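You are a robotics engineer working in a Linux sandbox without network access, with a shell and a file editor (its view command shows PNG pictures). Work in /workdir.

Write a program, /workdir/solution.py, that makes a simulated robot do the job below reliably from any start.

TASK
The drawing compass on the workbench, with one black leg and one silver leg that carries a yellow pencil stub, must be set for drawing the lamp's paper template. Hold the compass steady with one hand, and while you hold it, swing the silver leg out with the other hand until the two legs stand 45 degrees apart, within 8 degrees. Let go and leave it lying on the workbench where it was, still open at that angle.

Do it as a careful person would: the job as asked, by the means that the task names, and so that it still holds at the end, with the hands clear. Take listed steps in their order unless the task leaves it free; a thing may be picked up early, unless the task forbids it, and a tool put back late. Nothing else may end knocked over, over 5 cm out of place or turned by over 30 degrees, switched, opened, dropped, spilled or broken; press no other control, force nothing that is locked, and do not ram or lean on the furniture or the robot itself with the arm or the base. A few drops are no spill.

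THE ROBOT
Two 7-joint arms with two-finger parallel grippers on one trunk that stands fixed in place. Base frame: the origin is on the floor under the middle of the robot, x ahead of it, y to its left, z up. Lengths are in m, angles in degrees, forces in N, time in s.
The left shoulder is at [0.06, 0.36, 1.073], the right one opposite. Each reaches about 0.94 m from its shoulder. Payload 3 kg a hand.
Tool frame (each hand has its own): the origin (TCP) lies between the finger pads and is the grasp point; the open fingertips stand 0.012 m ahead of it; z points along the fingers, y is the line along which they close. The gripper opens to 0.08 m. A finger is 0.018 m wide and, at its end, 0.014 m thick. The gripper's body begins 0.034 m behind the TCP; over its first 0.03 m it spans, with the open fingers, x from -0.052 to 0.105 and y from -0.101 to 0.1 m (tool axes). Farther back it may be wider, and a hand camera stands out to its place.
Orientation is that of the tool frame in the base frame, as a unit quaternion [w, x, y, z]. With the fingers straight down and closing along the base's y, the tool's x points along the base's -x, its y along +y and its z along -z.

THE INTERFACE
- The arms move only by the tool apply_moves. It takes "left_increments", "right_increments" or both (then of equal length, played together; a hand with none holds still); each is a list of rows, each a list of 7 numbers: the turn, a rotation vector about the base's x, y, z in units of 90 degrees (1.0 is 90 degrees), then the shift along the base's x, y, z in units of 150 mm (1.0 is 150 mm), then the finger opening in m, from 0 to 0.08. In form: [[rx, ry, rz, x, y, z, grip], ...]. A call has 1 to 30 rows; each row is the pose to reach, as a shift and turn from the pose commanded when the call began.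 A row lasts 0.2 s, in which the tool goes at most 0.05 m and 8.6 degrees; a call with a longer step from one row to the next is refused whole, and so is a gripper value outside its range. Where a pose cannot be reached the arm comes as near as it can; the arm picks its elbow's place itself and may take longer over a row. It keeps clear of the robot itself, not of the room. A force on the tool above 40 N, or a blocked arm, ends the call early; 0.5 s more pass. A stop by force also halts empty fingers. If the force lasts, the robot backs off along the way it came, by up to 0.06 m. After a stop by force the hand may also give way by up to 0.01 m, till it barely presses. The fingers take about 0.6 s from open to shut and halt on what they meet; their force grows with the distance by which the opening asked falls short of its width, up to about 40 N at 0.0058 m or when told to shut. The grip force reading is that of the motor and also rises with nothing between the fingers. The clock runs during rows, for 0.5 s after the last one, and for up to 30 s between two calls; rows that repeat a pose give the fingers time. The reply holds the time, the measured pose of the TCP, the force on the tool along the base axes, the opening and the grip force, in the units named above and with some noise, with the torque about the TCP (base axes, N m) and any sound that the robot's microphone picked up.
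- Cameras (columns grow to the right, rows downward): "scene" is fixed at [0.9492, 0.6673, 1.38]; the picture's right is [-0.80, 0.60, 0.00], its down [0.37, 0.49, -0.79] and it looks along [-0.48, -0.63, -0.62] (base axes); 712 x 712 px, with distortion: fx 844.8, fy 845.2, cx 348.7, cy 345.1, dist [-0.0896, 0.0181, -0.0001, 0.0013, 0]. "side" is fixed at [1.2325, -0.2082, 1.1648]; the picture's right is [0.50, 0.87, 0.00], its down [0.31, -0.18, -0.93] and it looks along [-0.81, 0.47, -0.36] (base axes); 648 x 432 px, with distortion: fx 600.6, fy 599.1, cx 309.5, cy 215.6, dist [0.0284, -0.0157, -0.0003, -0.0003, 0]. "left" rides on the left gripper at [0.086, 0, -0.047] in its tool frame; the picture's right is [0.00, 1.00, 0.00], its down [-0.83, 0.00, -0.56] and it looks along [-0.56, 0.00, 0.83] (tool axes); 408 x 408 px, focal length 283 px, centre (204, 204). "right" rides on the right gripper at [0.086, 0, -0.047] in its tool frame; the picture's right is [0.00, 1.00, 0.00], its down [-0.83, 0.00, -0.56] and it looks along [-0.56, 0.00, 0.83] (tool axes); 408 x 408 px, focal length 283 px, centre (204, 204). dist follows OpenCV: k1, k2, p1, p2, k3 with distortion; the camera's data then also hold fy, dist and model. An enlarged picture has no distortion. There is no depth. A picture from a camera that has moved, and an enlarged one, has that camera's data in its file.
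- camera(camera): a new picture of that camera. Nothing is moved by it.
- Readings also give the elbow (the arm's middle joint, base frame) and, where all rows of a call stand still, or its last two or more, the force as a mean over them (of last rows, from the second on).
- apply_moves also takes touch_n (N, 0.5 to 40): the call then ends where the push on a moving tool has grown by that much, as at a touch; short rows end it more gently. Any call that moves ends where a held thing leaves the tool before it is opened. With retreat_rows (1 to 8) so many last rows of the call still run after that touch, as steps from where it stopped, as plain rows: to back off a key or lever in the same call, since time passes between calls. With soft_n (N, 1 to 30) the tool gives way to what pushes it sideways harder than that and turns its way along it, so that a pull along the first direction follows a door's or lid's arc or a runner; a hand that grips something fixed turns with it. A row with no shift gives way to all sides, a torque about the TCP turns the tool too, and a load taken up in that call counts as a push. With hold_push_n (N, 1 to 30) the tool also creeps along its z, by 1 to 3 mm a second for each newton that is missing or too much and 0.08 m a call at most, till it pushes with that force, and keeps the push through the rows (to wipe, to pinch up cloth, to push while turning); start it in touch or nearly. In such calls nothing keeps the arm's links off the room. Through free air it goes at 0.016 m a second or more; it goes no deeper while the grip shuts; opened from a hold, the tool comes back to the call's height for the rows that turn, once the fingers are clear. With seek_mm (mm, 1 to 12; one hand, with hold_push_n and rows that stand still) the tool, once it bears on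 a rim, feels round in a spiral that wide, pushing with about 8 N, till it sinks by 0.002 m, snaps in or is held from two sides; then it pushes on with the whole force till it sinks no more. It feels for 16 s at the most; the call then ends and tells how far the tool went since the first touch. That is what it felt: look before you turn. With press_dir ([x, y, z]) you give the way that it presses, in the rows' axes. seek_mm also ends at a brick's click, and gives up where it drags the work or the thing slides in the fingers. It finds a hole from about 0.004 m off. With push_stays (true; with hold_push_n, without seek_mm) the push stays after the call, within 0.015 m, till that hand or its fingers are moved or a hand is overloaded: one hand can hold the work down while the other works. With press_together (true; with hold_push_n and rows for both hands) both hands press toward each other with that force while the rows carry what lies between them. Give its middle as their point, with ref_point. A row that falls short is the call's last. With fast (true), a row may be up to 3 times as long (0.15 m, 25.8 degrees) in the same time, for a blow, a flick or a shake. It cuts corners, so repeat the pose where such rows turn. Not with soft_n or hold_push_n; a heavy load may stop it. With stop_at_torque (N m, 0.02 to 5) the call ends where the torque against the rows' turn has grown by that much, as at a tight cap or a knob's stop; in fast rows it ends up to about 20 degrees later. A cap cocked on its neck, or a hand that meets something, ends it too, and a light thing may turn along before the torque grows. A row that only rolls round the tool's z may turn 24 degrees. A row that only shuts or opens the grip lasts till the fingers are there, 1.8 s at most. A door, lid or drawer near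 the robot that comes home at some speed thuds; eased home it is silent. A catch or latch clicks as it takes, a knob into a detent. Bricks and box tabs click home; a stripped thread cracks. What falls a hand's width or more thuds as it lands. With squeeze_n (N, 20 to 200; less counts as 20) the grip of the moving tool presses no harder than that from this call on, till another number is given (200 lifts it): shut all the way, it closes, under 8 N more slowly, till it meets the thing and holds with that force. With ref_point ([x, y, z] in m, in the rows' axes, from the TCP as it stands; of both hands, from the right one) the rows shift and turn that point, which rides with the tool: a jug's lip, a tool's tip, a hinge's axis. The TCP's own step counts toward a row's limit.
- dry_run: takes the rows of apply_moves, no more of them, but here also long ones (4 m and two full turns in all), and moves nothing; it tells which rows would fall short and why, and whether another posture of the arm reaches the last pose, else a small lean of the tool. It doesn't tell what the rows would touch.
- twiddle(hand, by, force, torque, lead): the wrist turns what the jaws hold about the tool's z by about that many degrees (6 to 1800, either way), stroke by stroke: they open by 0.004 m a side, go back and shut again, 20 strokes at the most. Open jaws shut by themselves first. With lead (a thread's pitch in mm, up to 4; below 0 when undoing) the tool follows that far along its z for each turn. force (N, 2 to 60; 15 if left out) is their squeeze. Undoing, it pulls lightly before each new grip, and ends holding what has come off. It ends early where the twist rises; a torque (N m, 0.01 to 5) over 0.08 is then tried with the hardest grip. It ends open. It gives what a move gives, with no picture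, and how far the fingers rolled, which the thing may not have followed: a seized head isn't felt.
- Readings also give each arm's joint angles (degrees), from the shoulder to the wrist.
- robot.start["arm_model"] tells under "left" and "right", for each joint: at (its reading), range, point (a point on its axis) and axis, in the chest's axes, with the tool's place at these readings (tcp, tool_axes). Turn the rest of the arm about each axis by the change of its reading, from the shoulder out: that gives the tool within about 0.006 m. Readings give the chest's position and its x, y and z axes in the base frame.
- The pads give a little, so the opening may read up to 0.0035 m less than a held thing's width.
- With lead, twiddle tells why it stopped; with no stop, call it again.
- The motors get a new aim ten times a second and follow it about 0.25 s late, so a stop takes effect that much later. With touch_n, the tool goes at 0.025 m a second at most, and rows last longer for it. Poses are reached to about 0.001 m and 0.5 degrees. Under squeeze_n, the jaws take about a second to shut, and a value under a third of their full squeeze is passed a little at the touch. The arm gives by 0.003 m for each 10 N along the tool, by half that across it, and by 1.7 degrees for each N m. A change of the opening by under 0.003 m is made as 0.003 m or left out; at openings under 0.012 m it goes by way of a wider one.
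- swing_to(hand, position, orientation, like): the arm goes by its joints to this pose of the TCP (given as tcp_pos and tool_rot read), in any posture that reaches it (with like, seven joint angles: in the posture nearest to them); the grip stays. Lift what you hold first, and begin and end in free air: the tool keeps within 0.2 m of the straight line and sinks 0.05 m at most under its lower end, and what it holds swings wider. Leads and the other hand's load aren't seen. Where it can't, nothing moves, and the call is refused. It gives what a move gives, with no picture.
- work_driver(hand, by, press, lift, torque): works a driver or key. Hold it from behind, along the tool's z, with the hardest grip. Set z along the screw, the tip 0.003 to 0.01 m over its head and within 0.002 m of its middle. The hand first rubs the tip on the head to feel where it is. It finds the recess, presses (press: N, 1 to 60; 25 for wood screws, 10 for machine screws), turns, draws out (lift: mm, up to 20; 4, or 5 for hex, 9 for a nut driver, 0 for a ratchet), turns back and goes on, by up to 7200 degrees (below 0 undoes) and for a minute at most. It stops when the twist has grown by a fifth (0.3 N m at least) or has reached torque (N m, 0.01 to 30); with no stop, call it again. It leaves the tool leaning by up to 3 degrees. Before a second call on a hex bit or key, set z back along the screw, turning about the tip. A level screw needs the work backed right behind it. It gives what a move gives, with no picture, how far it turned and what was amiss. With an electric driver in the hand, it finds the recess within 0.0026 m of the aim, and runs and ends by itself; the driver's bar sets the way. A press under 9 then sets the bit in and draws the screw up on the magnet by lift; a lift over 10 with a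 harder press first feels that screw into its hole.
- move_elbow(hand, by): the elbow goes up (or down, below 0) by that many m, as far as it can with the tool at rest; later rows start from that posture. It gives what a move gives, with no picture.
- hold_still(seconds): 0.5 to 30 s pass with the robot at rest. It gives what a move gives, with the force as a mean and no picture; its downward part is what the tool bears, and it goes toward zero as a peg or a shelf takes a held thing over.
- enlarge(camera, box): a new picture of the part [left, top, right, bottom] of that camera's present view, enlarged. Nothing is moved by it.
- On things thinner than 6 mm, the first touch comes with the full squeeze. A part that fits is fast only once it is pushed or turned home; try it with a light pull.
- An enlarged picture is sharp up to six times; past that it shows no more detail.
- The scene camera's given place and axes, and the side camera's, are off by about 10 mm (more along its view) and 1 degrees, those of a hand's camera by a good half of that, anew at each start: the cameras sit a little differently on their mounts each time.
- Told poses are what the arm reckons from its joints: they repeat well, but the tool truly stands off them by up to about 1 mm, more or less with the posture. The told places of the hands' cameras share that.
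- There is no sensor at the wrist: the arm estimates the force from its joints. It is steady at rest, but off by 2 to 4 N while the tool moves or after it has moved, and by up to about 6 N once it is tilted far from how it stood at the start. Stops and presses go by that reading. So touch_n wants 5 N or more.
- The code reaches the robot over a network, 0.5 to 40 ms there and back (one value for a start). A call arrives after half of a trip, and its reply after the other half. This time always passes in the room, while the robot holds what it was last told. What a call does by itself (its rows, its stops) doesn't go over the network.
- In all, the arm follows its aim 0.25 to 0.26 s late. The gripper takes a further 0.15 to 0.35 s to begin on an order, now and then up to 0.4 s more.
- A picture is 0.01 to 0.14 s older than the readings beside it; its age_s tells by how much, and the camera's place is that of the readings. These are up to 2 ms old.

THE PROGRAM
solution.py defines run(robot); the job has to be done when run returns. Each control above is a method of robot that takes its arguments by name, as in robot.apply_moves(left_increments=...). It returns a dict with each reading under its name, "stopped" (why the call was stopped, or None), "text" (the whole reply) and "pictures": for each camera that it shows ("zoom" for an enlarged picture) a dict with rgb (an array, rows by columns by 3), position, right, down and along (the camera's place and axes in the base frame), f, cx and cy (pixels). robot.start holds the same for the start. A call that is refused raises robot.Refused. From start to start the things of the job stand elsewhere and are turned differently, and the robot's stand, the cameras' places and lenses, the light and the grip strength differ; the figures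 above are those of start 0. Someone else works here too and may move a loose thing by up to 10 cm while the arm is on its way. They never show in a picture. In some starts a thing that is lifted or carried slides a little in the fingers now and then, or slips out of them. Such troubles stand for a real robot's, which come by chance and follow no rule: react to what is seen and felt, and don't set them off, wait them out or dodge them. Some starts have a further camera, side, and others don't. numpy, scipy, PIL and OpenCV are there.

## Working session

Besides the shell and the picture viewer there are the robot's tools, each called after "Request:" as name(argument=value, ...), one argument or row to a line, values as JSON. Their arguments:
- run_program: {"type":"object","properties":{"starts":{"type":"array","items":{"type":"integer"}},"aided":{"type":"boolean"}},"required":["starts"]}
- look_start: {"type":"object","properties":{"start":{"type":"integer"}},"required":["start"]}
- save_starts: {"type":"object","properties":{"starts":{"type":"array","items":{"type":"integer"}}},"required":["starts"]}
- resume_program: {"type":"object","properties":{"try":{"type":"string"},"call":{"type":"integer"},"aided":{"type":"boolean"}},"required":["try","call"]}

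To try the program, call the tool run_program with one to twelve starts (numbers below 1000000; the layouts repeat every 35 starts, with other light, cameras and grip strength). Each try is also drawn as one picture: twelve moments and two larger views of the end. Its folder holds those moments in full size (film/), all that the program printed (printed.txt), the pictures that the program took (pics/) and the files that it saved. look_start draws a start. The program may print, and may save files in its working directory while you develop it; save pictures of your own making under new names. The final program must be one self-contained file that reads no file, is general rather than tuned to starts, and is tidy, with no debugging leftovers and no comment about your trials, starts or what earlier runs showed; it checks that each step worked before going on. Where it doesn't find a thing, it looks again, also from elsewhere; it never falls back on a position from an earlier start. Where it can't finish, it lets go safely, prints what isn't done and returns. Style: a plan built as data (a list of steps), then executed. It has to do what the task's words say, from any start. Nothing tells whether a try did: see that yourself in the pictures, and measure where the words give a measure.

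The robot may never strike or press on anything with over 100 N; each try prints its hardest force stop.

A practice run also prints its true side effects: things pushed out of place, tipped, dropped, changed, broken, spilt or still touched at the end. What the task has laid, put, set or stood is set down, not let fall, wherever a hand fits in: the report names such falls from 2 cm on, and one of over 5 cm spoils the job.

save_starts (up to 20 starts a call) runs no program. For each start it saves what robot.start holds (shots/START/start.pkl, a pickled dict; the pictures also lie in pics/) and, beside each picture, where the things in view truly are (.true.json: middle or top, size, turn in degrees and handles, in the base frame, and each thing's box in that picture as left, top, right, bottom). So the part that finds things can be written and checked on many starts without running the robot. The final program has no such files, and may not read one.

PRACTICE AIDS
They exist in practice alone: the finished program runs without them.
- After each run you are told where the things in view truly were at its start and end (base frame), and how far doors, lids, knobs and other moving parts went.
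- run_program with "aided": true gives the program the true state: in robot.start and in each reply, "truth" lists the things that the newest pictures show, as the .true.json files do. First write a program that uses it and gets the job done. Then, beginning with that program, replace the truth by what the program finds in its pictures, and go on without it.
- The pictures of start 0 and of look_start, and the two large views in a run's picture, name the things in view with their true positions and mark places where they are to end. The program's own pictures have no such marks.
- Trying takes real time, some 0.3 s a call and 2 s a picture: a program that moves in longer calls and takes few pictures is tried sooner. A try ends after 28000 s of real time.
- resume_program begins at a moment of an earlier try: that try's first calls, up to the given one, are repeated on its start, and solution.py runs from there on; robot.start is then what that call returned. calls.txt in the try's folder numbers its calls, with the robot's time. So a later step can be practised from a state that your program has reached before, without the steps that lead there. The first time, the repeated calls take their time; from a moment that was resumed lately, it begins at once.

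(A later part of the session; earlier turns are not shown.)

```bash
cd /workdir && cat src/c_plan.py
```

```text
# ---------------------------------------------------------- arms and grips

OPENING, NARROW = 0.024, 0.015
LIFT = 0.016
HOVER = shift(z=-0.06)
DOWN = spin("y", 180)
ROLL_MIDDLE = {"left": -45.0, "right": 45.0}

# The hand as boxes (x from, x to, half width in y, z from, z to) in its tool frame.
HAND = np.array([
    (-9, 9, 26, -20, 12), (-11, 11, 39, -38, -20), (-24, 24, 103, -62, -34),
    (-32, 32, 105, -100, -62), (-53, -20, 19, -84, -34), (74, 112, 15, -84, -38),
    (25, 80, 10, -108, -55), (-34, 34, 96, -152, -100), (-44, 44, 44, -295, -100)]) * MM
HAND_LOW = HAND[:, [0, 2, 3]] * (1, -1, 1)
HAND_HIGH = HAND[:, [1, 2, 4]]


def hand_corners():
    return np.array([list(itertools.product(*zip(low, high))) for low, high in zip(HAND_LOW, HAND_HIGH)])


def hand_edges(spacing):
    return np.vstack([np.linspace(a, b, int(norm(a - b) / spacing) + 2)
                      for corners in hand_corners() for a, b in itertools.combinations(corners, 2)
                      if np.count_nonzero(a - b) == 1])


HAND_POINTS = np.unique(hand_edges(0.018).round(5), axis=0)


def hand_gap(one, other):
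    """The room between two hands at these tool poses."""
    def gap(relative):
        points = moved(relative, HAND_POINTS)[:, None]
        return norm(np.maximum(np.maximum(HAND_LOW - points, points - HAND_HIGH), 0)).min()
    relative = np.linalg.solve(one, other)
    return min(gap(relative), gap(np.linalg.inv(relative)))


def wrist(tool):
    return tool[..., :3, 3] - 0.207 * tool[..., :3, 2]


def forearm(hand, tool):
    back = SHOULDER[hand] - wrist(tool)
    back /= norm(back)[..., None]
    return wrist(tool)[..., None, :] + np.arange(0, 0.4, 0.075)[:, None] * back[..., None, :]


def arm_gap(hand, tool, other_tool):
    """The room between the two forearms."""
    one, other = forearm(hand, tool), forearm(OTHER[hand], other_tool)
    return norm(one[..., :, None, :] - other[..., None, :, :]).min((-1, -2)) - 0.15


def shoulder_seen(hand, tool):
    """The shoulder's x, y and z from the wrist, in the tool's axes."""
    return np.einsum("...i,...ij->j...", SHOULDER[hand] - wrist(tool), tool[..., :3, :3])


def wrist_roll(hand, tool):
    """How far the last joint stands from the middle of its range."""
    x, y, _ = shoulder_seen(hand, tool)
    return wrap(np.degrees(np.arctan2(y, x)) - ROLL_MIDDLE[hand])


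def spare_reach(hand, tool):
    """How much farther the arm could stretch; below 0 also where the wrist can't roll so far."""
    x, y, z = shoulder_seen(hand, tool)
    return np.where(np.abs(wrist_roll(hand, tool)) < 154, 0.719 - np.hypot(np.hypot(x, y) - 0.088, z), -1.0)


def pinch(part, camera_out, lean, cant):
    """The tool's pose in a part's frame, with a fingertip's corner on the bench.

    The fingers straddle the stem or the pencil's front end, just clear of the hub
    or the clamp. The hand leans out toward the free end, away from the other hand.
    """
    if part == "body":
        root = spin("z", 180) @ shift(x=12 * MM)
    else:
        root = shift(*on_pencil(99)[:2] * MM) @ spin("z", PENCIL_SLANT)
    tip = shift(9 * MM * np.cos(np.radians(lean)), 0, np.sin(np.radians([lean, abs(cant)])) @ (9 * MM, 25 * MM))
    return root @ tip @ spin("x", cant) @ spin("y", lean) @ spin("z", 180 * camera_out) @ DOWN @ shift(z=-12 * MM)


# A camera on the outer side would meet the bench at more lean, one on the inner
# side the other hand at less. A little cant to the side lengthens the reach, but
# only a fairly upright hand holds enough of the stem to bear the hinge's friction.
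STYLES = [(camera_out, lean, cant) for cant in (0, -5, 5)
          for camera_out, lean in ((True, 8), (True, 14), (True, 19), (False, 31), (False, 36))]
UPRIGHT = [style for style, (camera_out, _, cant) in enumerate(STYLES) if camera_out and not cant]
PINCHES = {part: np.array([pinch(part, *style) for style in STYLES]) for part in ("body", "leg")}
LEAN_COST = {part: weight * np.array([lean ** 2 + 80 * cant ** 2 for _, lean, cant in STYLES])
             for part, weight in (("body", 0.06), ("leg", 0.03))}
Grip = namedtuple("Grip", "hand part style")


def tool_for(grip, compass):
    return compass.frame(grip.part) @ PINCHES[grip.part][grip.style]


def short_of(room, wanted, weight):
    """A cost that grows by the weight for each mm of room missing; endless with none at all."""
    return np.where(room > 0, weight * np.maximum(wanted - room, 0) / MM, np.inf)


# ---------------------------------------------------------------- planning

# Costs count like so many mm of sliding.
ANY_SLIDE, EXTRA_ROUND = 120, 500
OVERSHOOT = 6.0
Plan = namedtuple("Plan", "cost steps rest")
NO_PLAN = Plan(np.inf, None, None)


def slides(compass, span, step, most_turn, turn_step):
    """Places round a compass, nearest first, each with a measure of how far off it is."""
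    shifts = np.arange(-span, span + step / 2, step).round(4)
    turns = np.arange(-most_turn, most_turn + 1, turn_step)
    for far, move in sorted((np.hypot(dx, dy) / MM + 1.2 * abs(turn), (dx, dy, turn))
                            for dx in shifts for dy in shifts for turn in turns):
        yield far, compass.slid(*move)


def sliding(grip, start, end):
    far, turn = start.offset(end)
    return [("slide", grip, end)] if far > 3 * MM or turn > 3 else []


class Planner:
    """Picks hands, grips and places by their costs, and writes them down as steps."""

    def __init__(self, bench, compass, home, shunned):
        self.bench, self.compass, self.shunned = bench, compass, shunned
        self.home = home._replace(z=compass.z, angle=GOAL)

    def strain(self, hand, part, *stages):
        """For each style of pinching the part: the cost of doing so at all these stages."""
        worst = 0.0
        for compass in stages:
            tools = compass.frame(part) @ PINCHES[part]
            spare = np.minimum(spare_reach(hand, tools), spare_reach(hand, tools @ HOVER))
            cost = short_of(spare - 2 * MM, 12 * MM, 2)
            within = np.isfinite(cost)
            cost[within] += self.bench.crowding(moved(tools[within], HAND_POINTS))
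            worst = np.maximum(worst, cost)
        return worst

    def awkwardness(self, hand, part):
        return LEAN_COST[part] + [40 * self.shunned.count(Grip(hand, part, style)) for style in range(len(STYLES))]

    def overhang(self, compass):
        """The cost of having the balance point near the bench's edge, or beyond it."""
        return 6 * max(0.025 - self.bench.inside(compass.balance_point()), 0) / MM

    def unrest(self, compass):
        """The cost of lying there: about to tip off, or against something."""
        return self.overhang(compass) + self.bench.crowding(compass.skeleton())

    def perch(self, compass):
        """The cost of being let go there."""
        return self.unrest(compass) if self.bench.inside(compass.balance_point()) > 0.01 else np.inf

    def passage(self, grip, start, end):
        """The cost of the way between two stages."""
        stages = start.way_to(end, 9)
        tools = np.array([tool_for(grip, stage) for stage in stages])
        if spare_reach(grip.hand, tools).min() < 0:
            return np.inf
        return self.bench.crowding(moved(tools, HAND_POINTS)).max() + max(map(self.unrest, stages)) / 3

    def homes(self):
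        """Places that pass for where the compass was, with their costs."""
        return [(3 * far, place) for far, place in slides(self.home, 0.032, 0.008, 16, 8)
                if self.home.offset(place)[0] < 0.035]

    def carrying(self, grips, places):
        """One of these grips (with their costs) slides the compass to one of these places and lets go."""
        best = NO_PLAN
        for cost, place in places:
            if cost + min(grips.values()) >= best.cost:
                break
            cost += self.perch(place)
            strains = {where: self.strain(*where, place) for where in {grip[:2] for grip in grips}}
            for grip, own in grips.items():
                total = cost + own + strains[grip[:2]][grip.style]
                if total < best.cost:
                    total += self.passage(grip, self.compass, place)
                if total < best.cost:
                    best = Plan(total, [("take", grip), *sliding(grip, self.compass, place), ("leave", grip.hand)], place)
        return best

    def moving(self, places):
        """Either hand takes the compass to one of these places."""
        return self.carrying({Grip(hand, part, style): cost for hand, part in itertools.product(SHOULDER, PINCHES)
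                              for style, cost in enumerate(self.strain(hand, part, self.compass)
                                                           + self.awkwardness(hand, part))}, places)

    def stowing(self, grips):
        """Steps by which hands that hold the compass get rid of it where it can't fall."""
        plan = NO_PLAN
        if self.overhang(self.compass):
            plan = self.carrying(dict.fromkeys(grips, 0), ((far / 2, place) for far, place
                                                           in slides(self.compass, 0.06, 0.015, 90, 15)))
        (_, keeper), *steps = plan.steps or [("take", grips[0]), ("leave", grips[0].hand)]
        return [("leave", grip.hand) for grip in grips if grip != keeper] + steps

    def pairing(self, opened):
        """The cost of each style of holding the stem beside each style of holding the pencil."""
        room = np.zeros((len(STYLES),) * 2)
        for stem, pencil in itertools.product(UPRIGHT, range(len(STYLES))):
            room[stem, pencil] = min(
                hand_gap(stage.frame("body") @ PINCHES["body"][stem] @ a, stage.frame("leg") @ PINCHES["leg"][pencil] @ b)
                for stage in (self.compass, opened) for a, b in ((shift(), shift()), (shift(), HOVER), (HOVER, shift())))
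        return short_of(room - 20 * MM, 8 * MM, 8)

    def crew(self, holder, pairing):
        """With this hand on the stem, for each pair of styles: what it costs wherever the work is done,
        who fetches the compass and who takes it back (0 holder, 1 mover, 2 an extra round), and where to."""
        homes, costs = self.homes(), pairing
        fetch, back, rests = [], [], []
        for hand, part, shape in ((holder, "body", (-1, 1)), (OTHER[holder], "leg", (1, -1))):
            ends = np.array([cost + self.perch(place) + self.strain(hand, part, place) for cost, place in homes])
            rests.append([homes[i][1] for i in ends.argmin(0)])
            back.append(ends.min(0).reshape(shape) + 10 * (part == "leg"))
            fetch.append(self.strain(hand, part, self.compass).reshape(shape) + 10 * (part == "leg"))
            costs = costs + self.awkwardness(hand, part).reshape(shape)
        fetch, back = (np.array(np.broadcast_arrays(*options, EXTRA_ROUND)) for options in (fetch, back))
        return holder, costs + fetch.min(0) + back.min(0), fetch.argmin(0), back.argmin(0), rests

    def job_at(self, work, grips, first, last, rests):
        """The plan for opening the compass at this place, with the cost of its passages."""
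        now, done = self.compass, work._replace(angle=GOAL)
        cost = self.passage(grips[1], work, done)
        if last == 2:
            cost, ending, rest = cost + self.perch(done), [("leave", grip.hand) for grip in grips[::-1]], None
        else:
            grip, rest = grips[last], rests[last][grips[last].style]
            cost += self.passage(grip, done, rest)
            ending = [("leave", OTHER[grip.hand]), *sliding(grip, done, rest), ("leave", grip.hand)]
        if first == 2:
            fetch = self.moving([(0, work)])
            return Plan(cost + fetch.cost, fetch.steps, None)
        return Plan(cost + self.passage(grips[first], now, work),
                    [("take", grips[first]), *sliding(grips[first], now, work),
                     ("take", grips[1 - first]), ("swing", grips[1]), *ending], rest)

    def opening(self):
        """The best plan for setting the angle."""
        swung = GOAL + np.copysign(OVERSHOOT, GOAL - self.compass.angle)
        pairing = self.pairing(self.compass._replace(angle=swung))
        crews = [self.crew(holder, pairing) for holder in SHOULDER]
        least = min(crew[1].min() for crew in crews)
        best = NO_PLAN
        for far, work in slides(self.compass, 0.24, 0.02, 100, 10):
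            far += ANY_SLIDE * (far > 0)
            if far + least >= best.cost:
                break
            opened = work._replace(angle=swung)
            for holder, costs, first, last, rests in crews:
                costs = far + costs + self.strain(holder, "body", work)[:, None]
                if costs.min() >= best.cost:
                    continue
                costs += self.strain(OTHER[holder], "leg", work, opened)
                if costs.min() >= best.cost:
                    continue
                stems = (work.frame("body") @ PINCHES["body"])[:, None]
                for stage in (work, opened):
                    costs += short_of(arm_gap(holder, stems, stage.frame("leg") @ PINCHES["leg"]) - 28 * MM, 30 * MM, 1)
                styles = np.unravel_index(costs.argmin(), costs.shape)
                if costs[styles] < best.cost:
                    grips = Grip(holder, "body", styles[0]), Grip(OTHER[holder], "leg", styles[1])
                    plan = self.job_at(work, grips, first[styles], last[styles], rests)
                    if plan.cost + costs[styles] < best.cost:
                        best = plan._replace(cost=plan.cost + costs[styles])
        return best
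```

```bash
cd /workdir && cat src/d_job.py
```

```text
# ------------------------------------------------------------------ moving

ALOFT = 1.06
STANDBY = {hand: shift(0.42, 1.25 * shoulder[1], ALOFT) @ DOWN for hand, shoulder in SHOULDER.items()}
FINGERS = (np.array([(-11, 12, -38), (-11, -32, -38)]) * MM, np.array([(9, 32, 12), (9, -12, 12)]) * MM)


def glide(hand, start, end, step=0.03):
    """Poses along the straight line, turning the way that the wrist's roll allows."""
    headings = [np.degrees(np.arctan2(-tool[0, 1], tool[1, 1])) for tool in (start, end)]
    roll = wrist_roll(hand, end) - wrist_roll(hand, start)
    turn = roll + wrap(headings[1] - headings[0] - roll)
    tilt = (rotation_of(start).inv() * rotation_of(spin("z", -turn) @ end)).as_rotvec()
    way = (end - start)[:3, 3]
    count = int(max(norm(way) / step, (abs(turn) + np.degrees(norm(tilt))) / 5.5)) + 1
    return [shift(*(start[:3, 3] + t * way)) @ spin("z", t * turn) @ turned(rotation_of(start) * Rotation.from_rotvec(t * tilt))
            for t in np.arange(1, count + 1) / count]


class Arms:
    """The robot's two arms, moved by absolute poses."""

    def __init__(self, robot):
        self.robot, self.reading = robot, robot.start
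        self.opening = {hand: 0.08 for hand in SHOULDER}
        self.mounts = {hand: Mount() for hand in SHOULDER}

    def tool(self, hand):
        w, *xyz = self.reading[hand + "_tool_rot"]
        return shift(*self.reading[hand + "_tcp_pos"]) @ turned(Rotation.from_quat([*xyz, w]))

    def width(self, hand):
        return self.reading[hand + "_gripper_width"]

    def rows(self, hand, poses):
        start = self.tool(hand)
        return {hand + "_increments": [
            np.r_[rotation_of(pose @ np.linalg.inv(start)).as_rotvec(degrees=True) / 90,
                  (pose - start)[:3, 3] / 0.15, self.opening[hand]].tolist() for pose in poses]}

    def play(self, hand, poses, **options):
        """Go through the poses; returns why the hand stopped early, or None."""
        for first in range(0, len(poses), 30):
            self.reading = self.robot.apply_moves(**self.rows(hand, poses[first:first + 30]), **options)
            if self.reading["stopped"]:
                break
        return self.reading["stopped"]

    def follow(self, hand, poses, **options):
        """Go through the poses and make sure of arriving."""
        stopped = self.play(hand, poses + poses[-1:], **options)
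        miss = np.linalg.solve(poses[-1], self.tool(hand))
        if stopped or norm(miss[:3, 3]) > 5 * MM or np.degrees(rotation_of(miss).magnitude()) > 4:
            raise Setback(f"the {hand} hand didn't arrive ({stopped or 'it fell short'})")

    def go(self, hand, goal, step=0.03, **options):
        self.follow(hand, glide(hand, self.tool(hand), goal, step), **options)

    def rehearse(self, hand, poses):
        sparse = poses[::-1][::len(poses) // 30 + 1][::-1]
        if "would fall short" in self.robot.dry_run(**self.rows(hand, sparse))["text"]:
            raise Setback(f"the {hand} arm can't make that move")

    def travel(self, hand, goal, bench):
        """Go through free air, by way of the point that keeps best clear of the other hand and the things."""
        start, other = self.tool(hand), self.tool(OTHER[hand])
        low = min(start, goal, key=lambda tool: tool[2, 3])

        def route(up, out, bearing):
            via = shift(out * np.cos(bearing), out * np.sin(bearing), up) @ low
            return glide(hand, start, via) + glide(hand, via, goal)

        def cost(poses):
            tools = np.array(poses)
            room = np.minimum([hand_gap(tool, other) for tool in tools], arm_gap(hand, tools, other) + 0.03)
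            return (len(poses) + np.sum(np.maximum(0.06 - room, 0) ** 2) / 0.01 ** 2 + 1e4 * (room.min() < 5 * MM)
                    + 1e3 * (spare_reach(hand, tools).min() < 0) + bench.crowding(moved(tools, HAND_POINTS)).max())

        asides = [(0, 0), *itertools.product((0.07, 0.16), np.arange(8) * np.pi / 4)]
        self.follow(hand, min((route(up, *aside) for up in (0.04, 0.13) for aside in asides), key=cost))

    def jaws(self, hand, opening, **options):
        self.opening[hand] = opening
        self.play(hand, [self.tool(hand)] * 5, **options)

    def look(self, hand):
        """A picture from the hand's camera, which also teaches how that camera sits."""
        view = View(self.robot.camera(camera=hand)["pictures"][hand])
        self.mounts[hand].learn(view, self.tool(hand), self.width(hand))
        view.blinds = [(self.tool(OTHER[hand]), HAND_LOW, HAND_HIGH)]
        if self.opening[hand] == OPENING:
            view.blinds.append((self.tool(hand), *FINGERS))
        return view

    def look_closer(self, hand, view, point):
        middle, half = view.project(point), 105 * view.pixels_per_mm(point)
        corner = np.clip(middle - half, 0, np.maximum(view.size - 2 * half, 0))
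        box = np.r_[corner, np.minimum(corner + 2 * half, view.size)].astype(int).tolist()
        return View(self.robot.enlarge(camera=hand, box=box)["pictures"]["zoom"])

    def corrected(self, hand, view):
        return view.remounted(self.tool(hand), self.mounts[hand].error)


# ----------------------------------------------------------------- the job

ROUNDS = 8
BENCH_HEIGHTS = np.arange(0.66, 0.91, 0.03)
SQUEEZE = {"body": 200, "leg": 25}
THINNEST, THICKEST = 2 * MM, {"body": 7.5 * MM, "leg": 9 * MM}
SKIM = 0.7 * MM     # the fingertips' height over the bench
DROOP = 3.5 * MM    # how far a part sags that overhangs the bench's edge
HOIST = 8 * MM      # an overhanging compass is held so much higher, to clear the edge
PRYING = 4.3 / MM   # the stem's turn in the fingers, per widening of the jaws
Sighting = namedtuple("Sighting", "score compass bench")


def find(views, centre, half, heights):
    """Search the first view on several levels; returns the match that all views bear out best, or None."""
    found = sorted((search(views[0], np.array([*centre[:2], z]), half) for z in heights), reverse=True)
    score, compass = max(fit(views, rough, np.array([0.1, 0.1, 0.02, 30, 30])) for _, rough in found[:3])
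    return compass if score > 0.3 and -3 < compass.angle < 80 else None


class Job:
    """What is known of the compass and the hands, and the steps that a plan can name."""

    def __init__(self, robot):
        self.robot, self.arms = robot, Arms(robot)
        self.compass = self.bench = self.home = self.rest = None
        self.heights = BENCH_HEIGHTS
        self.touched = self.hoisted = False
        self.flex, self.last_swing = 3.0, 0
        self.at_work = {}
        self.shunned = []

    # Looking

    def likely_places(self):
        """Where to look for the compass: where it was last, where a fixed camera shows it, all over the bench."""
        if self.compass:
            yield self.compass.middle()
        for camera in ("scene", "side"):
            if camera in self.robot.start["pictures"]:
                view = View(self.robot.camera(camera=camera)["pictures"][camera])
                compass = find([view], (0.8, 0.0), 0.5, self.heights[::2])
                if compass:
                    yield compass.middle()
        for x, y in itertools.product((0.8, 0.62), (0.15, -0.15, 0.4, -0.4)):
            yield np.array([x, y, np.median(self.heights)])

    def view_from_above(self, place):
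        """Look at a place from three sides, and closer at what may be the compass."""
        arms = self.arms
        hand = min(SHOULDER, key=lambda hand: norm(place - SHOULDER[hand]))
        dx, dy, _ = place - SHOULDER[hand]
        ray = shift(*SHOULDER[hand][:2], ALOFT) @ spin("z", np.degrees(np.arctan2(dy, dx)))
        ahead = min(np.hypot(dx, dy) - 0.07, 0.77)
        self.park(OTHER[hand])
        arms.opening[hand] = 0.08
        views = []
        for back, aside in ((0.07, 0.05), (0.07, -0.05), (0.0, 0.0)):
            arms.go(hand, ray @ shift(ahead - back, aside) @ DOWN @ spin("y", -10))
            views.insert(0, arms.look(hand))
        views = [arms.corrected(hand, view) for view in views]
        rough = find(views, place, 0.3, self.heights)
        sighting = Sighting(0.0, None, None)
        if rough:
            close = arms.corrected(hand, arms.look_closer(hand, views[0], rough.middle()))
            sighting = Sighting(*fit([close], rough, np.array([0.02, 0.02, 0.01, 10, 10])), Bench(views, rough))
        self.park(hand)
        return sighting

    def survey(self):
        best = Sighting(0.45, None, None)
        for place in self.likely_places():
            best = max(best, self.view_from_above(place), key=lambda sighting: sighting.score)
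            if best.score > 0.65:
                break
        if not best.compass:
            raise Setback("the compass is nowhere to be seen")
        self.compass, self.bench = best.compass, best.bench
        if not self.touched:
            self.home = self.rest = self.compass
        self.flex = np.clip(self.flex + self.last_swing * (GOAL - self.compass.angle), 0, 10)
        self.last_swing = 0

    def sight(self, view, z):
        """From just above the grip: make sure that the compass is still there, and just where."""
        score, compass = fit([view], self.compass._replace(z=z), np.array([0.01, 0.01, 0.0001, 5, 2]))
        far, turn = self.compass.offset(compass)
        if score < 0.27 or far > 0.014 or turn > 12:
            raise Setback("the compass isn't where it should be")
        self.compass = compass

    # Steps

    def holds(self):
        return [grip for hand, grip in self.at_work.items() if grip and self.arms.width(hand) > THINNEST]

    def take(self, grip):
        arms, hand = self.arms, grip.hand
        first = not self.holds()
        self.at_work[hand] = None
        arms.opening[hand] = OPENING
        arms.travel(hand, tool_for(grip, self.compass) @ HOVER, self.bench)
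        view = arms.corrected(hand, arms.look(hand))
        self.sight(view, self.compass.z)
        tool = tool_for(grip, self.compass)
        if self.bench.inside(tool[:3, 3]) < 0:
            arms.opening[hand] = NARROW
        arms.go(hand, shift(z=LIFT) @ tool, 0.005, touch_n=8)
        floor = self.compass.z + self.feel_bench(hand, tool)
        if first and np.isfinite(floor):
            self.sight(view, floor)
        self.close_on(grip, max(floor + SKIM - self.compass.z, -DROOP if first or self.hoisted else 0))
        self.touched, self.heights = True, [self.compass.z]
        if first and self.bench.inside(self.compass.skeleton()).min() < -0.01:
            self.hoisted = True
            self.lead(grip, [self.compass._replace(z=self.compass.z + HOIST)], 12)

    def feel_bench(self, hand, tool):
        """Let the fingertips down till they touch twice alike; returns how much higher than expected."""
        last = np.inf
        for _ in range(4):
            if not self.arms.play(hand, glide(hand, self.arms.tool(hand), shift(z=-8 * MM) @ tool, 2 * MM), touch_n=5):
                return -np.inf
            height = self.arms.tool(hand)[2, 3] - tool[2, 3]
            if abs(height - last) < 0.7 * MM and height < 6.5 * MM:
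                return height
            last = height
            self.arms.go(hand, shift(z=height + 3 * MM) @ tool)
        raise Setback(f"something is under the {hand} hand's fingers")

    def close_on(self, grip, height):
        """Shut the jaws; where they catch the hub or the clamp, try again a little farther out."""
        arms, hand = self.arms, grip.hand
        opening = arms.opening[hand]
        for _ in range(3):
            tool = shift(z=height) @ tool_for(grip, self.compass)
            arms.go(hand, tool)
            arms.jaws(hand, 0.0, squeeze_n=SQUEEZE[grip.part])
            if arms.width(hand) < THICKEST[grip.part]:
                break
            arms.jaws(hand, opening)
            outward = tool[:2, 3] - self.compass.middle()[:2]
            self.compass = self.compass.slid(*outward / norm(outward) * 3 * MM, 0)
        if not THINNEST < arms.width(hand) < THICKEST[grip.part]:
            raise Setback(f"the {hand} hand has no proper hold")
        self.at_work[hand] = grip

    def lead(self, grip, stages, limit):
        """Move the gripped part through these stages, pushing no harder than the limit."""
        arms, hand = self.arms, grip.hand
        stages = [self.compass, *stages]
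        held = np.linalg.solve(self.compass.frame(grip.part), arms.tool(hand))
        poses = [stage.frame(grip.part) @ held for stage in stages]
        arms.rehearse(hand, poses[1:])
        try:
            arms.follow(hand, poses[1:], touch_n=limit)
        except Setback:
            self.compass = stages[np.argmin([norm(moved(pose, HAND_LOW) - moved(arms.tool(hand), HAND_LOW)).max()
                                             for pose in poses])]
            raise
        self.compass = stages[-1]
        if len(self.holds()) < len(self.at_work):
            raise Setback("the compass has slipped out of the fingers")

    def slide(self, grip, place):
        far, turn = self.compass.offset(place)
        stages = self.compass.way_to(place._replace(angle=self.compass.angle), int(far / 0.006 + turn / 3) + 2)
        self.lead(grip, stages[1:], 12)

    def swing(self, grip):
        """Swing the leg past the goal by as much as the hold on the stem gives, and ease back."""
        def turn_to(angle, pause):
            angles = np.linspace(self.compass.angle, angle, int(abs(angle - self.compass.angle) / 1.5) + 2)
            self.lead(grip, [self.compass._replace(angle=stage) for stage in [*angles[1:], *[angle] * pause]], 20)

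        way, snug = np.sign(GOAL - self.compass.angle), self.arms.width(OTHER[grip.hand])
        beyond, give = -np.inf, self.flex
        while give > beyond + 1.5:
            beyond = give
            turn_to(GOAL + way * beyond, 3)
            give = min(self.flex + PRYING * (self.arms.width(OTHER[grip.hand]) - snug), 15)
        turn_to(GOAL, 0)
        self.last_swing = way

    def leave(self, hand):
        """Let go, having set the compass down if this hand alone holds it up, and get clear."""
        arms = self.arms
        self.at_work[hand] = None
        if self.hoisted and not self.holds():
            self.hoisted, self.compass = False, self.compass._replace(z=self.compass.z - HOIST)
            if arms.width(hand) > THINNEST:
                arms.play(hand, glide(hand, arms.tool(hand), shift(z=-HOIST) @ arms.tool(hand), 2 * MM), touch_n=5)
        if not arms.opening[hand]:
            opening = OPENING if self.bench.inside(arms.tool(hand)[:3, 3]) > 0 else NARROW
            arms.jaws(hand, opening)
            if arms.width(hand) < opening - 4 * MM:
                raise Setback(f"the {hand} hand doesn't open")
        tool = arms.tool(hand)
        if tool[2, 3] < self.compass.z + 0.04:
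            arms.follow(hand, glide(hand, tool, shift(z=LIFT) @ tool, 0.005)
                        + glide(hand, shift(z=LIFT) @ tool, tool @ HOVER, 0.015))
        arms.travel(hand, STANDBY[hand], self.bench)
        del self.at_work[hand]

    def park(self, hand):
        if norm((self.arms.tool(hand) - STANDBY[hand])[:3, 3]) > 0.01:
            self.arms.go(hand, STANDBY[hand])

    # Rounds

    def planner(self):
        return Planner(self.bench, self.compass, self.home, self.shunned)

    def plan(self):
        """The steps that are still to do."""
        far, turn = self.rest.offset(self.compass)
        if abs(self.compass.angle - GOAL) > 5:
            plan = self.planner().opening()
        elif far > 0.012 or turn > 8:
            plan = self.planner().moving(self.planner().homes())
        else:
            return []
        if not plan.steps:
            raise Setback("the hands can't get at the compass where it lies")
        self.rest = plan.rest or self.home
        return plan.steps

    def retreat(self):
        """The steps that get the hands clear, the empty ones first."""
        holds = self.holds()
        steps = [("leave", hand) for hand, grip in self.at_work.items() if grip not in holds]
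        return steps + (self.planner().stowing(holds) if holds else [])

    def execute(self, steps):
        for name, *arguments in steps:
            try:
                getattr(self, name)(*arguments)
            except Setback:
                self.shunned += [grip for grip in arguments if isinstance(grip, Grip)]
                raise


def run(robot):
    job = Job(robot)
    troubles = (Setback, robot.Refused)
    for _ in range(ROUNDS):
        try:
            job.survey()
            steps = job.plan()
            if not steps:
                print(f"Done: the compass lies in its place, open at {job.compass.angle:.0f} degrees.")
                return
            job.execute(steps)
        except troubles as trouble:
            print(f"Setback: {trouble}.")
            for step in job.retreat():
                try:
                    job.execute([step])
                except troubles as further:
                    print(f"Setback while letting go: {further}.")
    print("Not done: the compass isn't seen lying in its place, open at 45 degrees.")
```

```bash
cd /workdir && cat src/z_dev.py; cat rs.sh; cat tp.py; cat x_hold.py
```

```text
# ======== development wrapper
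import pickle as _pk, time as _tm
_LOG=[]; _T={}; _OUT=[]
_print=print
def print(*a):
    s=' '.join(map(str,a)); _OUT.append(s)
    if s.startswith(('Setback','Done','Not done','cpu','   TEXT')): _print(s[:150])
def _truth():
    if 'compass leg' not in _T: return None
    l=_T['compass leg']; return Compass(l['pivot'][0],l['pivot'][1],0.78,_T['drawing compass']['yaw'],l['now'])
def _err(c):
    t=_truth()
    if t is None or c is None: return None
    d=np.linalg.solve(t.frame('body'),c.frame('body'))[:3,3]*1e3
    return np.round([*d,wrap(c.yaw-t.yaw),c.angle-t.angle],1).tolist()
class _R:
    def __init__(s,r): s._r=r; s.start=r.start; s.Refused=r.Refused; s._note('start',r.start)
    def _note(s,n,r):
        for t in r.get('truth',[]) or []: _T[t['name']]=t
        for k,p in (r.get('pictures') or {}).items():
            if n!='start': _LOG.append(('pic',k,p,_truth()))
    def __getattr__(s,n):
        f=getattr(s._r,n)
        def g(**k):
            r=f(**k); s._note(n,r)
            if n=='dry_run' and 'short' in r['text']: print('   dry:',r['text'][:300])
            if n=='apply_moves':
                if r['stopped'] and k.get('touch_n')!=5: print('   stopped:',r['stopped'])
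                if 'ound' in r['text'] or 'hud' in r['text']: print('   TEXT',[l for l in r['text'].split('\n') if 'ound' in l or 'hud' in l])
            return r
        return g
def _g(x):
    if isinstance(x,Grip): return f"{x.hand[0]}:{x.part}:{'out' if STYLES[x.style][0] else 'in'}{STYLES[x.style][1]}{'c%d'%STYLES[x.style][2] if STYLES[x.style][2] else ''}"
    if isinstance(x,Compass): return '(%.3f %.3f %.0f %.0f)'%(*x.middle()[:2],x.yaw,x.angle)
    return str(x)
def _wrap(cls,name,after):
    f=getattr(cls,name)
    def g(self,*a,**k):
        r=f(self,*a,**k); after(self,r,*a); return r
    setattr(cls,name,g)
def _state(j):
    r=j.arms.reading
    return f"t={r['clock']} w={r['left_gripper_width']},{r['right_gripper_width']} g={r['left_grasp_force']},{r['right_grasp_force']} Mz={r['left_moment'][2]},{r['right_moment'][2]} true={_g(_truth())} err={_err(j.compass)}"
_wrap(Job,'lead',lambda j,r,g,st,lim:(lim>15 or len(st)==1) and print('    lead',round(j.compass.angle,1),_state(j)))
for _n in ('take','slide','leave'): _wrap(Job,_n,lambda j,r,*a,_n=_n:print(' ',_n,*map(_g,a),_state(j)))
_wrap(Job,'survey',lambda j,r:print('survey',_g(j.compass),'err',_err(j.compass),'edge',np.round(j.bench.edge[0],3),np.round(j.bench.inward[1],2),'inside',round(j.bench.inside(j.compass.balance_point()),3),'things',len(j.bench.things),'t',j.arms.reading['clock']))
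_wrap(Job,'plan',lambda j,r:print('plan',[(s[0],*map(_g,s[1:])) for s in r]))
_wrap(Job,'retreat',lambda j,r:print('retreat',[(s[0],*map(_g,s[1:])) for s in r]))
_wrap(Arms,'jaws',lambda a,r,h,o:o==0 and print('    shut',a.width(h)))
_wrap(Job,'feel_bench',lambda j,r,h,t:print('    feel',round(r*1e3,1)))
_wrap(Arms,'look',lambda a,r,h:_LOG.append(('look',h,a.tool(h),a.tool(OTHER[h]),a.width(h),a.mounts[h].error.copy())))
_fit=fit
def fit(views,guess,doubt):
    r=_fit(views,guess,doubt); _LOG.append(('fit',len(views),tuple(guess),doubt,r[0],tuple(r[1])))
    if doubt[0]<0.05: print('    fit',len(views),'score',round(r[0],2),'guess',_err(guess),'->',_err(r[1]) or _g(r[1]))
    return r
_run=run
def run(robot):
    try: _run(_R(robot))
    finally:
        _pk.dump([tuple(tuple(y) if isinstance(y,Compass) else y for y in x) for x in _LOG],open('log.pkl','wb')); print('cpu',round(_tm.process_time())); open('dev.txt','w').write('\n'.join(_OUT)+'\n')
for d in /workdir/runs/$1; do echo "== $(basename $d)"; grep -E "${2:-.}" $d/dev.txt | cut -c1-${3:-200}; done
import json,glob,time,sys,pickle
from core import *
def truth(s):
    th={}
    for f in glob.glob(f'shots/{s}/pics/*.true.json'):
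        for t in json.load(open(f))['things']: th[t['name']]=t
    l=th['compass leg']; return Compass(l['pivot'][0],l['pivot'][1],0.78,th['drawing compass']['yaw'],l['now'])
class B:
    def __init__(s,e): s.e=e
    def inside(s,p): return p[0]-s.e
    def crowding(s,P): return np.zeros(P.shape[:-2])
def g(x):
    if isinstance(x,Grip): return f"{x.hand[0]}:{x.part}:{'out' if STYLES[x.style][0] else 'in'}{STYLES[x.style][1]}{'c%d'%STYLES[x.style][2] if STYLES[x.style][2] else ''}"
    if isinstance(x,Compass): return '(%.0f %.0f %.0f)'%(*(x.middle()-c.middle())[:2]*1e3,x.yaw-c.yaw)
    return x[0]
if __name__=='__main__':
  for s in map(int,sys.argv[1:]):
    c=truth(s); t=time.time(); P=Planner(B(0.83 if s==3 else 0.6),c,c,[]); pl=P.opening(); st=pl.steps
    if st is None: print(s,'NONE',round(time.time()-t,1)); continue
    print(s,np.round(c.middle()[:2],2),c.yaw,*[x[0]+' '+g(x[-1]) for x in st if x[0]!='swing'],'cost',round(pl.cost),'t',round(time.time()-t,1),flush=True)

def pin(part,lean,root,out=True,yaw=0,h=0.0):
    if part=='body': r=spin('z',180+yaw)@shift(x=root*MM)
    else: r=shift(*on_pencil(root)[:2]*MM)@spin('z',PENCIL_SLANT)
    tip=shift(9*MM*np.cos(np.radians(lean)),0,np.sin(np.radians(lean))*9*MM+h*MM)
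    return r@tip@spin('y',lean)@spin('z',180*out)@DOWN@shift(z=-12*MM)

_T={}
def T(arms):
    for t in arms.reading.get('truth',[]) or []: _T[t['name']]=t
    l=_T['compass leg']; return Compass(l['pivot'][0],l['pivot'][1],0.7803,_T['drawing compass']['yaw'],l['now'])
class NB:
    def crowding(s,P): return np.zeros(P.shape[:-2])
def grab(arms,hand,tool,sq):
    arms.opening[hand]=OPENING
    if arms.tool(hand)[2,3]>0.95: arms.travel(hand,tool@HOVER,NB())
    else: arms.go(hand,tool@HOVER)
    arms.go(hand,shift(z=LIFT)@tool)
    j=Job.__new__(Job); j.arms=arms; h=j.feel_bench(hand,tool)
    arms.go(hand,shift(z=SKIM+h)@tool,0.005); arms.jaws(hand,0.0,squeeze_n=sq)
def drop(arms,hand):
    arms.jaws(hand,OPENING); t=arms.tool(hand); arms.follow(hand,glide(hand,t,shift(z=LIFT)@t,0.01)+glide(hand,shift(z=LIFT)@t,t@HOVER,0.02))
def trial(arms,H,name,hold,move,hq=200,push=0,lead=0):
    M=OTHER[H]; c=T(arms); print('==',name,hold,move,hq,push,lead,'start',round(c.yaw),c.angle)
    grab(arms,H,c.frame('body')@pin('body',*hold),hq); c=T(arms)
    grab(arms,M,c.frame('leg')@pin('leg',*move),200); c=T(arms)
    held=np.linalg.solve(c.frame('leg'),arms.tool(M)); r0=arms.reading
    P=lambda a,k: c._replace(angle=a).frame('leg')@shift(-push*MM*k)@shift(*held[:3,3])@spin('z',-lead*k)@shift(*-held[:3,3])@held
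    def show(a):
        r=arms.reading; t=T(arms); d=lambda n:np.subtract(r[n],r0[n])
        print('  cmd %4.1f ang %4.1f flex %3d wH %.1f wM %.1f g %.0f FH %s MzH %.2f MzM %.2f %s'%(a,t.angle,wrap(c.yaw-t.yaw),arms.width(H)*1e3,arms.width(M)*1e3,r[H+'_grasp_force'],np.round(d(H+'_force')@c.frame('body')[:3,:3]),d(H+'_moment')[2],d(M+'_moment')[2],(r['stopped'] or '')[:60]))
        return t
    def to(a,b,k0,k1):
        n=int(abs(b-a)/1.3)+4
        return arms.play(M,[P(x,k) for x,k in zip(np.linspace(a,b,n),np.r_[np.linspace(k0,k1,4),[k1]*(n-4)])][1:]+[P(b,k1)]*2)
    a=c.angle; show(a); k=0
    for b in c.angle+np.array([8,12,16]):
        to(a,b,k,1); k=1; a=b; t=show(a)
        if arms.reading['stopped'] or b-t.angle>14 or t.angle>c.angle+4: break
    if not arms.reading['stopped']:
        to(a,t.angle,1,0); a=t.angle
        arms.jaws(H,0.0,squeeze_n=200); push=0; lead=4
        if t.angle>14:
            to(a,6,0,-1); show(6); to(6,12,-1,0)
    drop(arms,M); drop(arms,H)
def run(robot):
    arms=Arms(robot); T(arms)
    arms.go('right',STANDBY['right'])
    for name,*a in EXPERIMENTS:
        try: trial(arms,'left',name,*a[:-1],**a[-1])
        except Exception as e:
            print('EXC',repr(e)[:200])
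            for h in ('right','left'):
                if arms.opening[h]==0: drop(arms,h)
```

```bash
cd /workdir && ls runs | tail -30 && sh rs.sh '010_*3' . 230 | head -120
```

```text
006_start3
006_start5
006_start6
006_start8
006_start9
007_start0
007_start29
008_start2
009_start1
009_start10
009_start16
009_start20
009_start25
009_start26
009_start3
009_start4
009_start5
009_start6
009_start7
009_start8
010_start10
010_start3
010_start30
010_start4
010_start5
010_start8
011_start5
012_start5
013_start29
013_start5
== 010_start3
    fit 1 score 0.86 guess [0.9, 1.7, -4.2, 0.0, 0.3] -> [3.6, -0.7, 1.4, -0.1, 0.2]
survey (0.853 -0.023 257 12) err [3.6, -0.7, 1.4, -0.1, 0.2] edge 0.831 0.0 inside 0.013 things 8397 t 32.5
plan [('take', 'r:leg:out19c5'), ('slide', 'r:leg:out19c5', '(0.853 -0.023 287 12)'), ('take', 'l:body:out19'), ('swing', 'r:leg:out19c5'), ('leave', 'left'), ('slide', 'r:leg:out19c5', '(0.877 -0.023 257 45)'), ('leave', 'right')
    fit 1 score 0.78 guess [3.6, -0.7, 1.4, -0.1, 0.2] -> [7.9, -0.2, 1.4, -0.3, -1.0]
    feel -inf
    shut 0.006
    lead 11.0 t=59.5 w=0.08,0.006 g=0.0,23.2 Mz=-0.11,0.07 true=(0.855 -0.020 -102 12) err=[7.9, -0.3, 9.4, -1.3, -1.0]
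  take r:leg:out19c5 t=59.5 w=0.08,0.006 g=0.0,23.2 Mz=-0.11,0.07 true=(0.855 -0.020 -102 12) err=[7.9, -0.3, 9.4, -1.3, -1.0]
  slide r:leg:out19c5 (0.853 -0.023 287 12) t=62.5 w=0.08,0.006 g=0.0,22.9 Mz=-0.1,-0.03 true=(0.852 -0.015 -72 12) err=[8.3, -0.8, 9.4, -1.1, -1.0]
    fit 1 score 0.4 guess [8.0, -1.7, 9.4, -1.1, -1.0] -> [-10.0, -1.1, 9.4, 0.4, 0.5]
Setback: the compass isn't where it should be.
retreat [('leave', 'left'), ('slide', 'r:leg:out19c5', '(0.868 -0.023 272 11)'), ('leave', 'right')]
  leave left t=73.7 w=0.0237,0.006 g=0.1,22.5 Mz=-0.01,0.06 true=(0.853 -0.014 -72 12) err=[9.0, -2.1, 9.4, -1.1, -1.0]
  slide r:leg:out19c5 (0.868 -0.023 272 11) t=76.0 w=0.0237,0.006 g=0.1,23.1 Mz=0.04,-0.02 true=(0.870 -0.014 -87 12) err=[8.9, -1.4, 9.4, -1.1, -1.0]
  leave right t=87.2 w=0.0237,0.0239 g=0.2,0.1 Mz=-0.02,0.11 true=(0.870 -0.014 -87 12) err=[8.9, -1.4, 1.4, -1.1, -1.0]
    fit 1 score 0.97 guess [1.2, 0.8, -4.8, -0.1, 0.1] -> [2.7, -1.4, -0.2, -0.3, 0.2]
survey (0.868 -0.017 273 12) err [2.7, -1.4, -0.2, -0.3, 0.2] edge 0.833 0.0 inside 0.024 things 8226 t 104.0
plan [('take', 'r:leg:out19c5'), ('slide', 'r:leg:out19c5', '(0.848 0.003 283 12)'), ('take', 'l:body:out14'), ('swing', 'r:leg:out19c5'), ('leave', 'left'), ('slide', 'r:leg:out19c5', '(0.877 -0.023 257 45)'), ('leave', 'right')]
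    fit 1 score 0.94 guess [2.7, -1.4, -0.2, -0.3, 0.2] -> [2.7, -0.4, -0.2, -0.1, -0.0]
    feel -2.9
    fit 1 score 0.96 guess [2.7, -0.4, -3.1, -0.1, -0.0] -> [-2.1, 1.5, -3.1, 0.0, 0.7]
    shut 0.0062
  take r:leg:out19c5 t=130.1 w=0.0237,0.0062 g=0.1,30.6 Mz=0.01,-0.02 true=(0.864 -0.009 -88 12) err=[3.1, 6.2, -3.1, 1.0, 0.7]
Setback: the right hand didn't arrive (it fell short).
retreat [('slide', 'r:leg:out19c5', '(0.866 0.001 251 13)'), ('leave', 'right')]
  slide r:leg:out19c5 (0.866 0.001 251 13) t=136.1 w=0.0237,0.0062 g=0.2,29.8 Mz=-0.04,-0.03 true=(0.863 0.006 -108 12) err=[4.0, 4.8, -3.1, -0.5, 0.7]
  leave right t=145.4 w=0.0237,0.0152 g=0.1,0.0 Mz=-0.02,0.13 true=(0.862 0.005 -108 12) err=[2.7, 5.5, -3.1, -0.5, 0.7]
    fit 1 score 0.94 guess [0.3, 1.6, -6.0, -0.4, -0.2] -> [0.4, -1.0, -0.7, -0.6, 0.1]
survey (0.860 0.005 251 12) err [0.4, -1.0, -0.7, -0.6, 0.1] edge 0.818 0.0 inside 0.034 things 8219 t 161.5
plan [('take', 'r:leg:out19'), ('slide', 'r:leg:out19', '(0.820 0.025 271 12)'), ('take', 'l:body:out14'), ('swing', 'r:leg:out19'), ('leave', 'left'), ('slide', 'r:leg:out19', '(0.869 -0.023 257 45)'), ('leave', 'right')]
    fit 1 score 0.83 guess [0.4, -1.0, -0.7, -0.6, 0.1] -> [2.0, 1.1, -0.7, -0.4, -0.2]
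    feel 1.1
    fit 1 score 0.79 guess [2.0, 1.1, 0.3, -0.4, -0.2] -> [4.7, 0.4, 0.3, -0.5, -0.6]
    shut 0.006
    lead 11.4 t=194.7 w=0.0798,0.006 g=0.1,24.4 Mz=-0.01,-0.05 true=(0.863 0.006 -108 12) err=[6.0, -0.2, 8.3, -0.5, -0.6]
  take r:leg:out19 t=194.7 w=0.0798,0.006 g=0.1,24.4 Mz=-0.01,-0.05 true=(0.863 0.006 -108 12) err=[6.0, -0.2, 8.3, -0.5, -0.6]
  slide r:leg:out19 (0.820 0.025 271 12) t=198.5 w=0.0798,0.006 g=0.0,24.2 Mz=-0.02,0.09 true=(0.821 0.031 -88 12) err=[5.4, 0.0, 8.3, -0.6, -0.6]
    fit 1 score 0.52 guess [5.4, 0.0, 8.3, -0.6, -0.6] -> [-4.7, -0.9, 8.3, -0.2, -1.1]
    feel -inf
    shut 0.0053
  take l:body:out14 t=212.7 w=0.0053,0.006 g=39.3,24.3 Mz=0.08,-0.06 true=(0.821 0.031 -88 12) err=[-4.7, -0.9, 8.3, -0.2, -1.1]
   stopped: stopped in row 11 (left hand): the held thing left the tool; the commanded pose is now the measured one
Setback: the right hand didn't arrive (stopped in row 11 (left hand): the held thing left the tool; the commanded pose is now the measured one).
retreat [('leave', 'left'), ('slide', 'r:leg:out19', '(0.865 0.035 272 26)'), ('leave', 'right')]
  leave left t=224.8 w=0.015,0.006 g=0.0,23.8 Mz=-0.06,-0.02 true=(0.805 0.031 -102 12) err=[-6.0, 0.8, 8.3, 13.8, 13.7]
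  slide r:leg:out19 (0.865 0.035 272 26) t=227.3 w=0.015,0.006 g=0.1,20.7 Mz=0.01,-0.12 true=(0.822 -0.035 -96 12) err=[-74.1, 28.4, 8.3, 7.8, 13.7]
   TEXT ['heard: thud, thud']
  leave right t=238.3 w=0.015,0.015 g=0.0,0.0 Mz=0.02,-0.08 true=(0.757 -0.342 -42 7) err=[-157.1, 389.7, 0.3, -46.2, 18.5]
    fit 1 score 0.44 guess [-23.3, 152.9, -13.7, -174.1, 52.5] -> [-18.7, 153.0, -16.1, -179.4, 46.4]
    fit 1 score 0.39 guess [-52.7, 192.2, -19.7, -175.5, 50.3] -> [-58.8, 196.3, -13.5, 179.8, 45.7]
    fit 1 score 0.58 guess [-133.4, 288.5, -21.1, 131.1, -3.2] -> [-132.4, 285.9, -17.2, 130.6, -4.6]
survey (0.813 0.045 89 3) err [-132.4, 285.9, -17.2, 130.6, -4.6] edge 0.769 0.0 inside 0.05 things 8049 t 349.6
plan [('take', 'l:leg:out19'), ('slide', 'l:leg:out19', '(0.713 -0.015 149 3)'), ('take', 'r:body:out8'), ('swing', 'l:leg:out19'), ('leave', 'right'), ('slide', 'l:leg:out19', '(0.853 -0.023 257 45)'), ('leave', 'left')]
    fit 1 score 0.05 guess [-132.4, 285.9, -17.2, 130.6, -4.6] -> [-118.1, 279.8, -17.2, 141.8, -2.9]
Setback: the compass isn't where it should be.
retreat [('leave', 'left')]
  leave left t=377.7 w=0.0244,0.08 g=0.1,0.0 Mz=-0.06,0.17 true=(0.757 -0.342 -42 7) err=[-132.4, 285.9, -17.2, 130.6, -4.6]
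Setback: the compass is nowhere to be seen.
retreat []
    fit 1 score 0.39 guess [-60.6, 194.0, -12.8, -175.6, 50.3] -> [-58.8, 195.2, -12.7, -178.8, 47.2]
    fit 1 score 0.56 guess [-107.5, 248.7, -15.4, 131.1, -3.4] -> [-106.3, 248.7, -12.1, 130.6, -5.0]
    fit 1 score 0.55 guess [-222.1, 388.6, -20.7, 130.6, -4.7] -> [-228.2, 387.4, -13.2, 130.7, -4.8]
survey (0.808 -0.001 89 2) err [-106.3, 248.7, -12.1, 130.6, -5.0] edge 0.761 0.0 inside 0.052 things 8210 t 603.4
plan [('take', 'r:body:out8'), ('slide', 'r:body:out8', '(0.728 -0.041 139 2)'), ('take', 'l:leg:out19'), ('swing', 'l:leg:out19'), ('leave', 'right'), ('slide', 'l:leg:out19', '(0.869 -0.015 257 45)'), ('leave', 'left')]
    fit 1 score 0.1 guess [-106.3, 248.7, -12.1, 130.6, -5.0] -> [-111.2, 247.8, -12.1, 130.2, -2.0]
Setback: the compass isn't where it should be.
retreat [('leave', 'right')]
  leave right t=630.9 w=0.08,0.023 g=0.1,0.1 Mz=-0.07,0.04 true=(0.757 -0.342 -42 7) err=[-106.3, 248.7, -12.1, 130.6, -5.0]
Setback: the compass is nowhere to be seen.
retreat []
    fit 1 score 0.38 guess [-58.3, 193.6, -13.9, -178.1, 47.5] -> [-73.5, 200.1, 0.0, -177.4, 48.5]
    fit 1 score 0.59 guess [-103.8, 247.7, -17.0, 131.5, -1.9] -> [-101.5, 244.8, -12.6, 130.7, -4.9]
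survey (0.809 -0.007 89 2) err [-101.5, 244.8, -12.6, 130.7, -4.9] edge 0.763 0.0 inside 0.051 things 7804 t 870.1
plan [('take', 'r:body:out8'), ('slide', 'r:body:out8', '(0.729 -0.047 139 2)'), ('take', 'l:leg:out19'), ('swing', 'l:leg:out19'), ('leave', 'right'), ('slide', 'l:leg:out19', '(0.869 -0.015 257 45)'), ('leave', 'left')]
    fit 1 score 0.12 guess [-101.5, 244.8, -12.6, 130.7, -4.9] -> [-107.3, 244.5, -12.6, 129.2, -3.0]
Setback: the compass isn't where it should be.
retreat [('leave', 'right')]
  leave right t=897.9 w=0.08,0.023 g=0.1,0.1 Mz=-0.05,0.0 true=(0.757 -0.342 -42 7) err=[-101.5, 244.8, -12.6, 130.7, -4.9]
Not done: the compass isn't seen lying in its place, open at 45 degrees.
cpu 292
```

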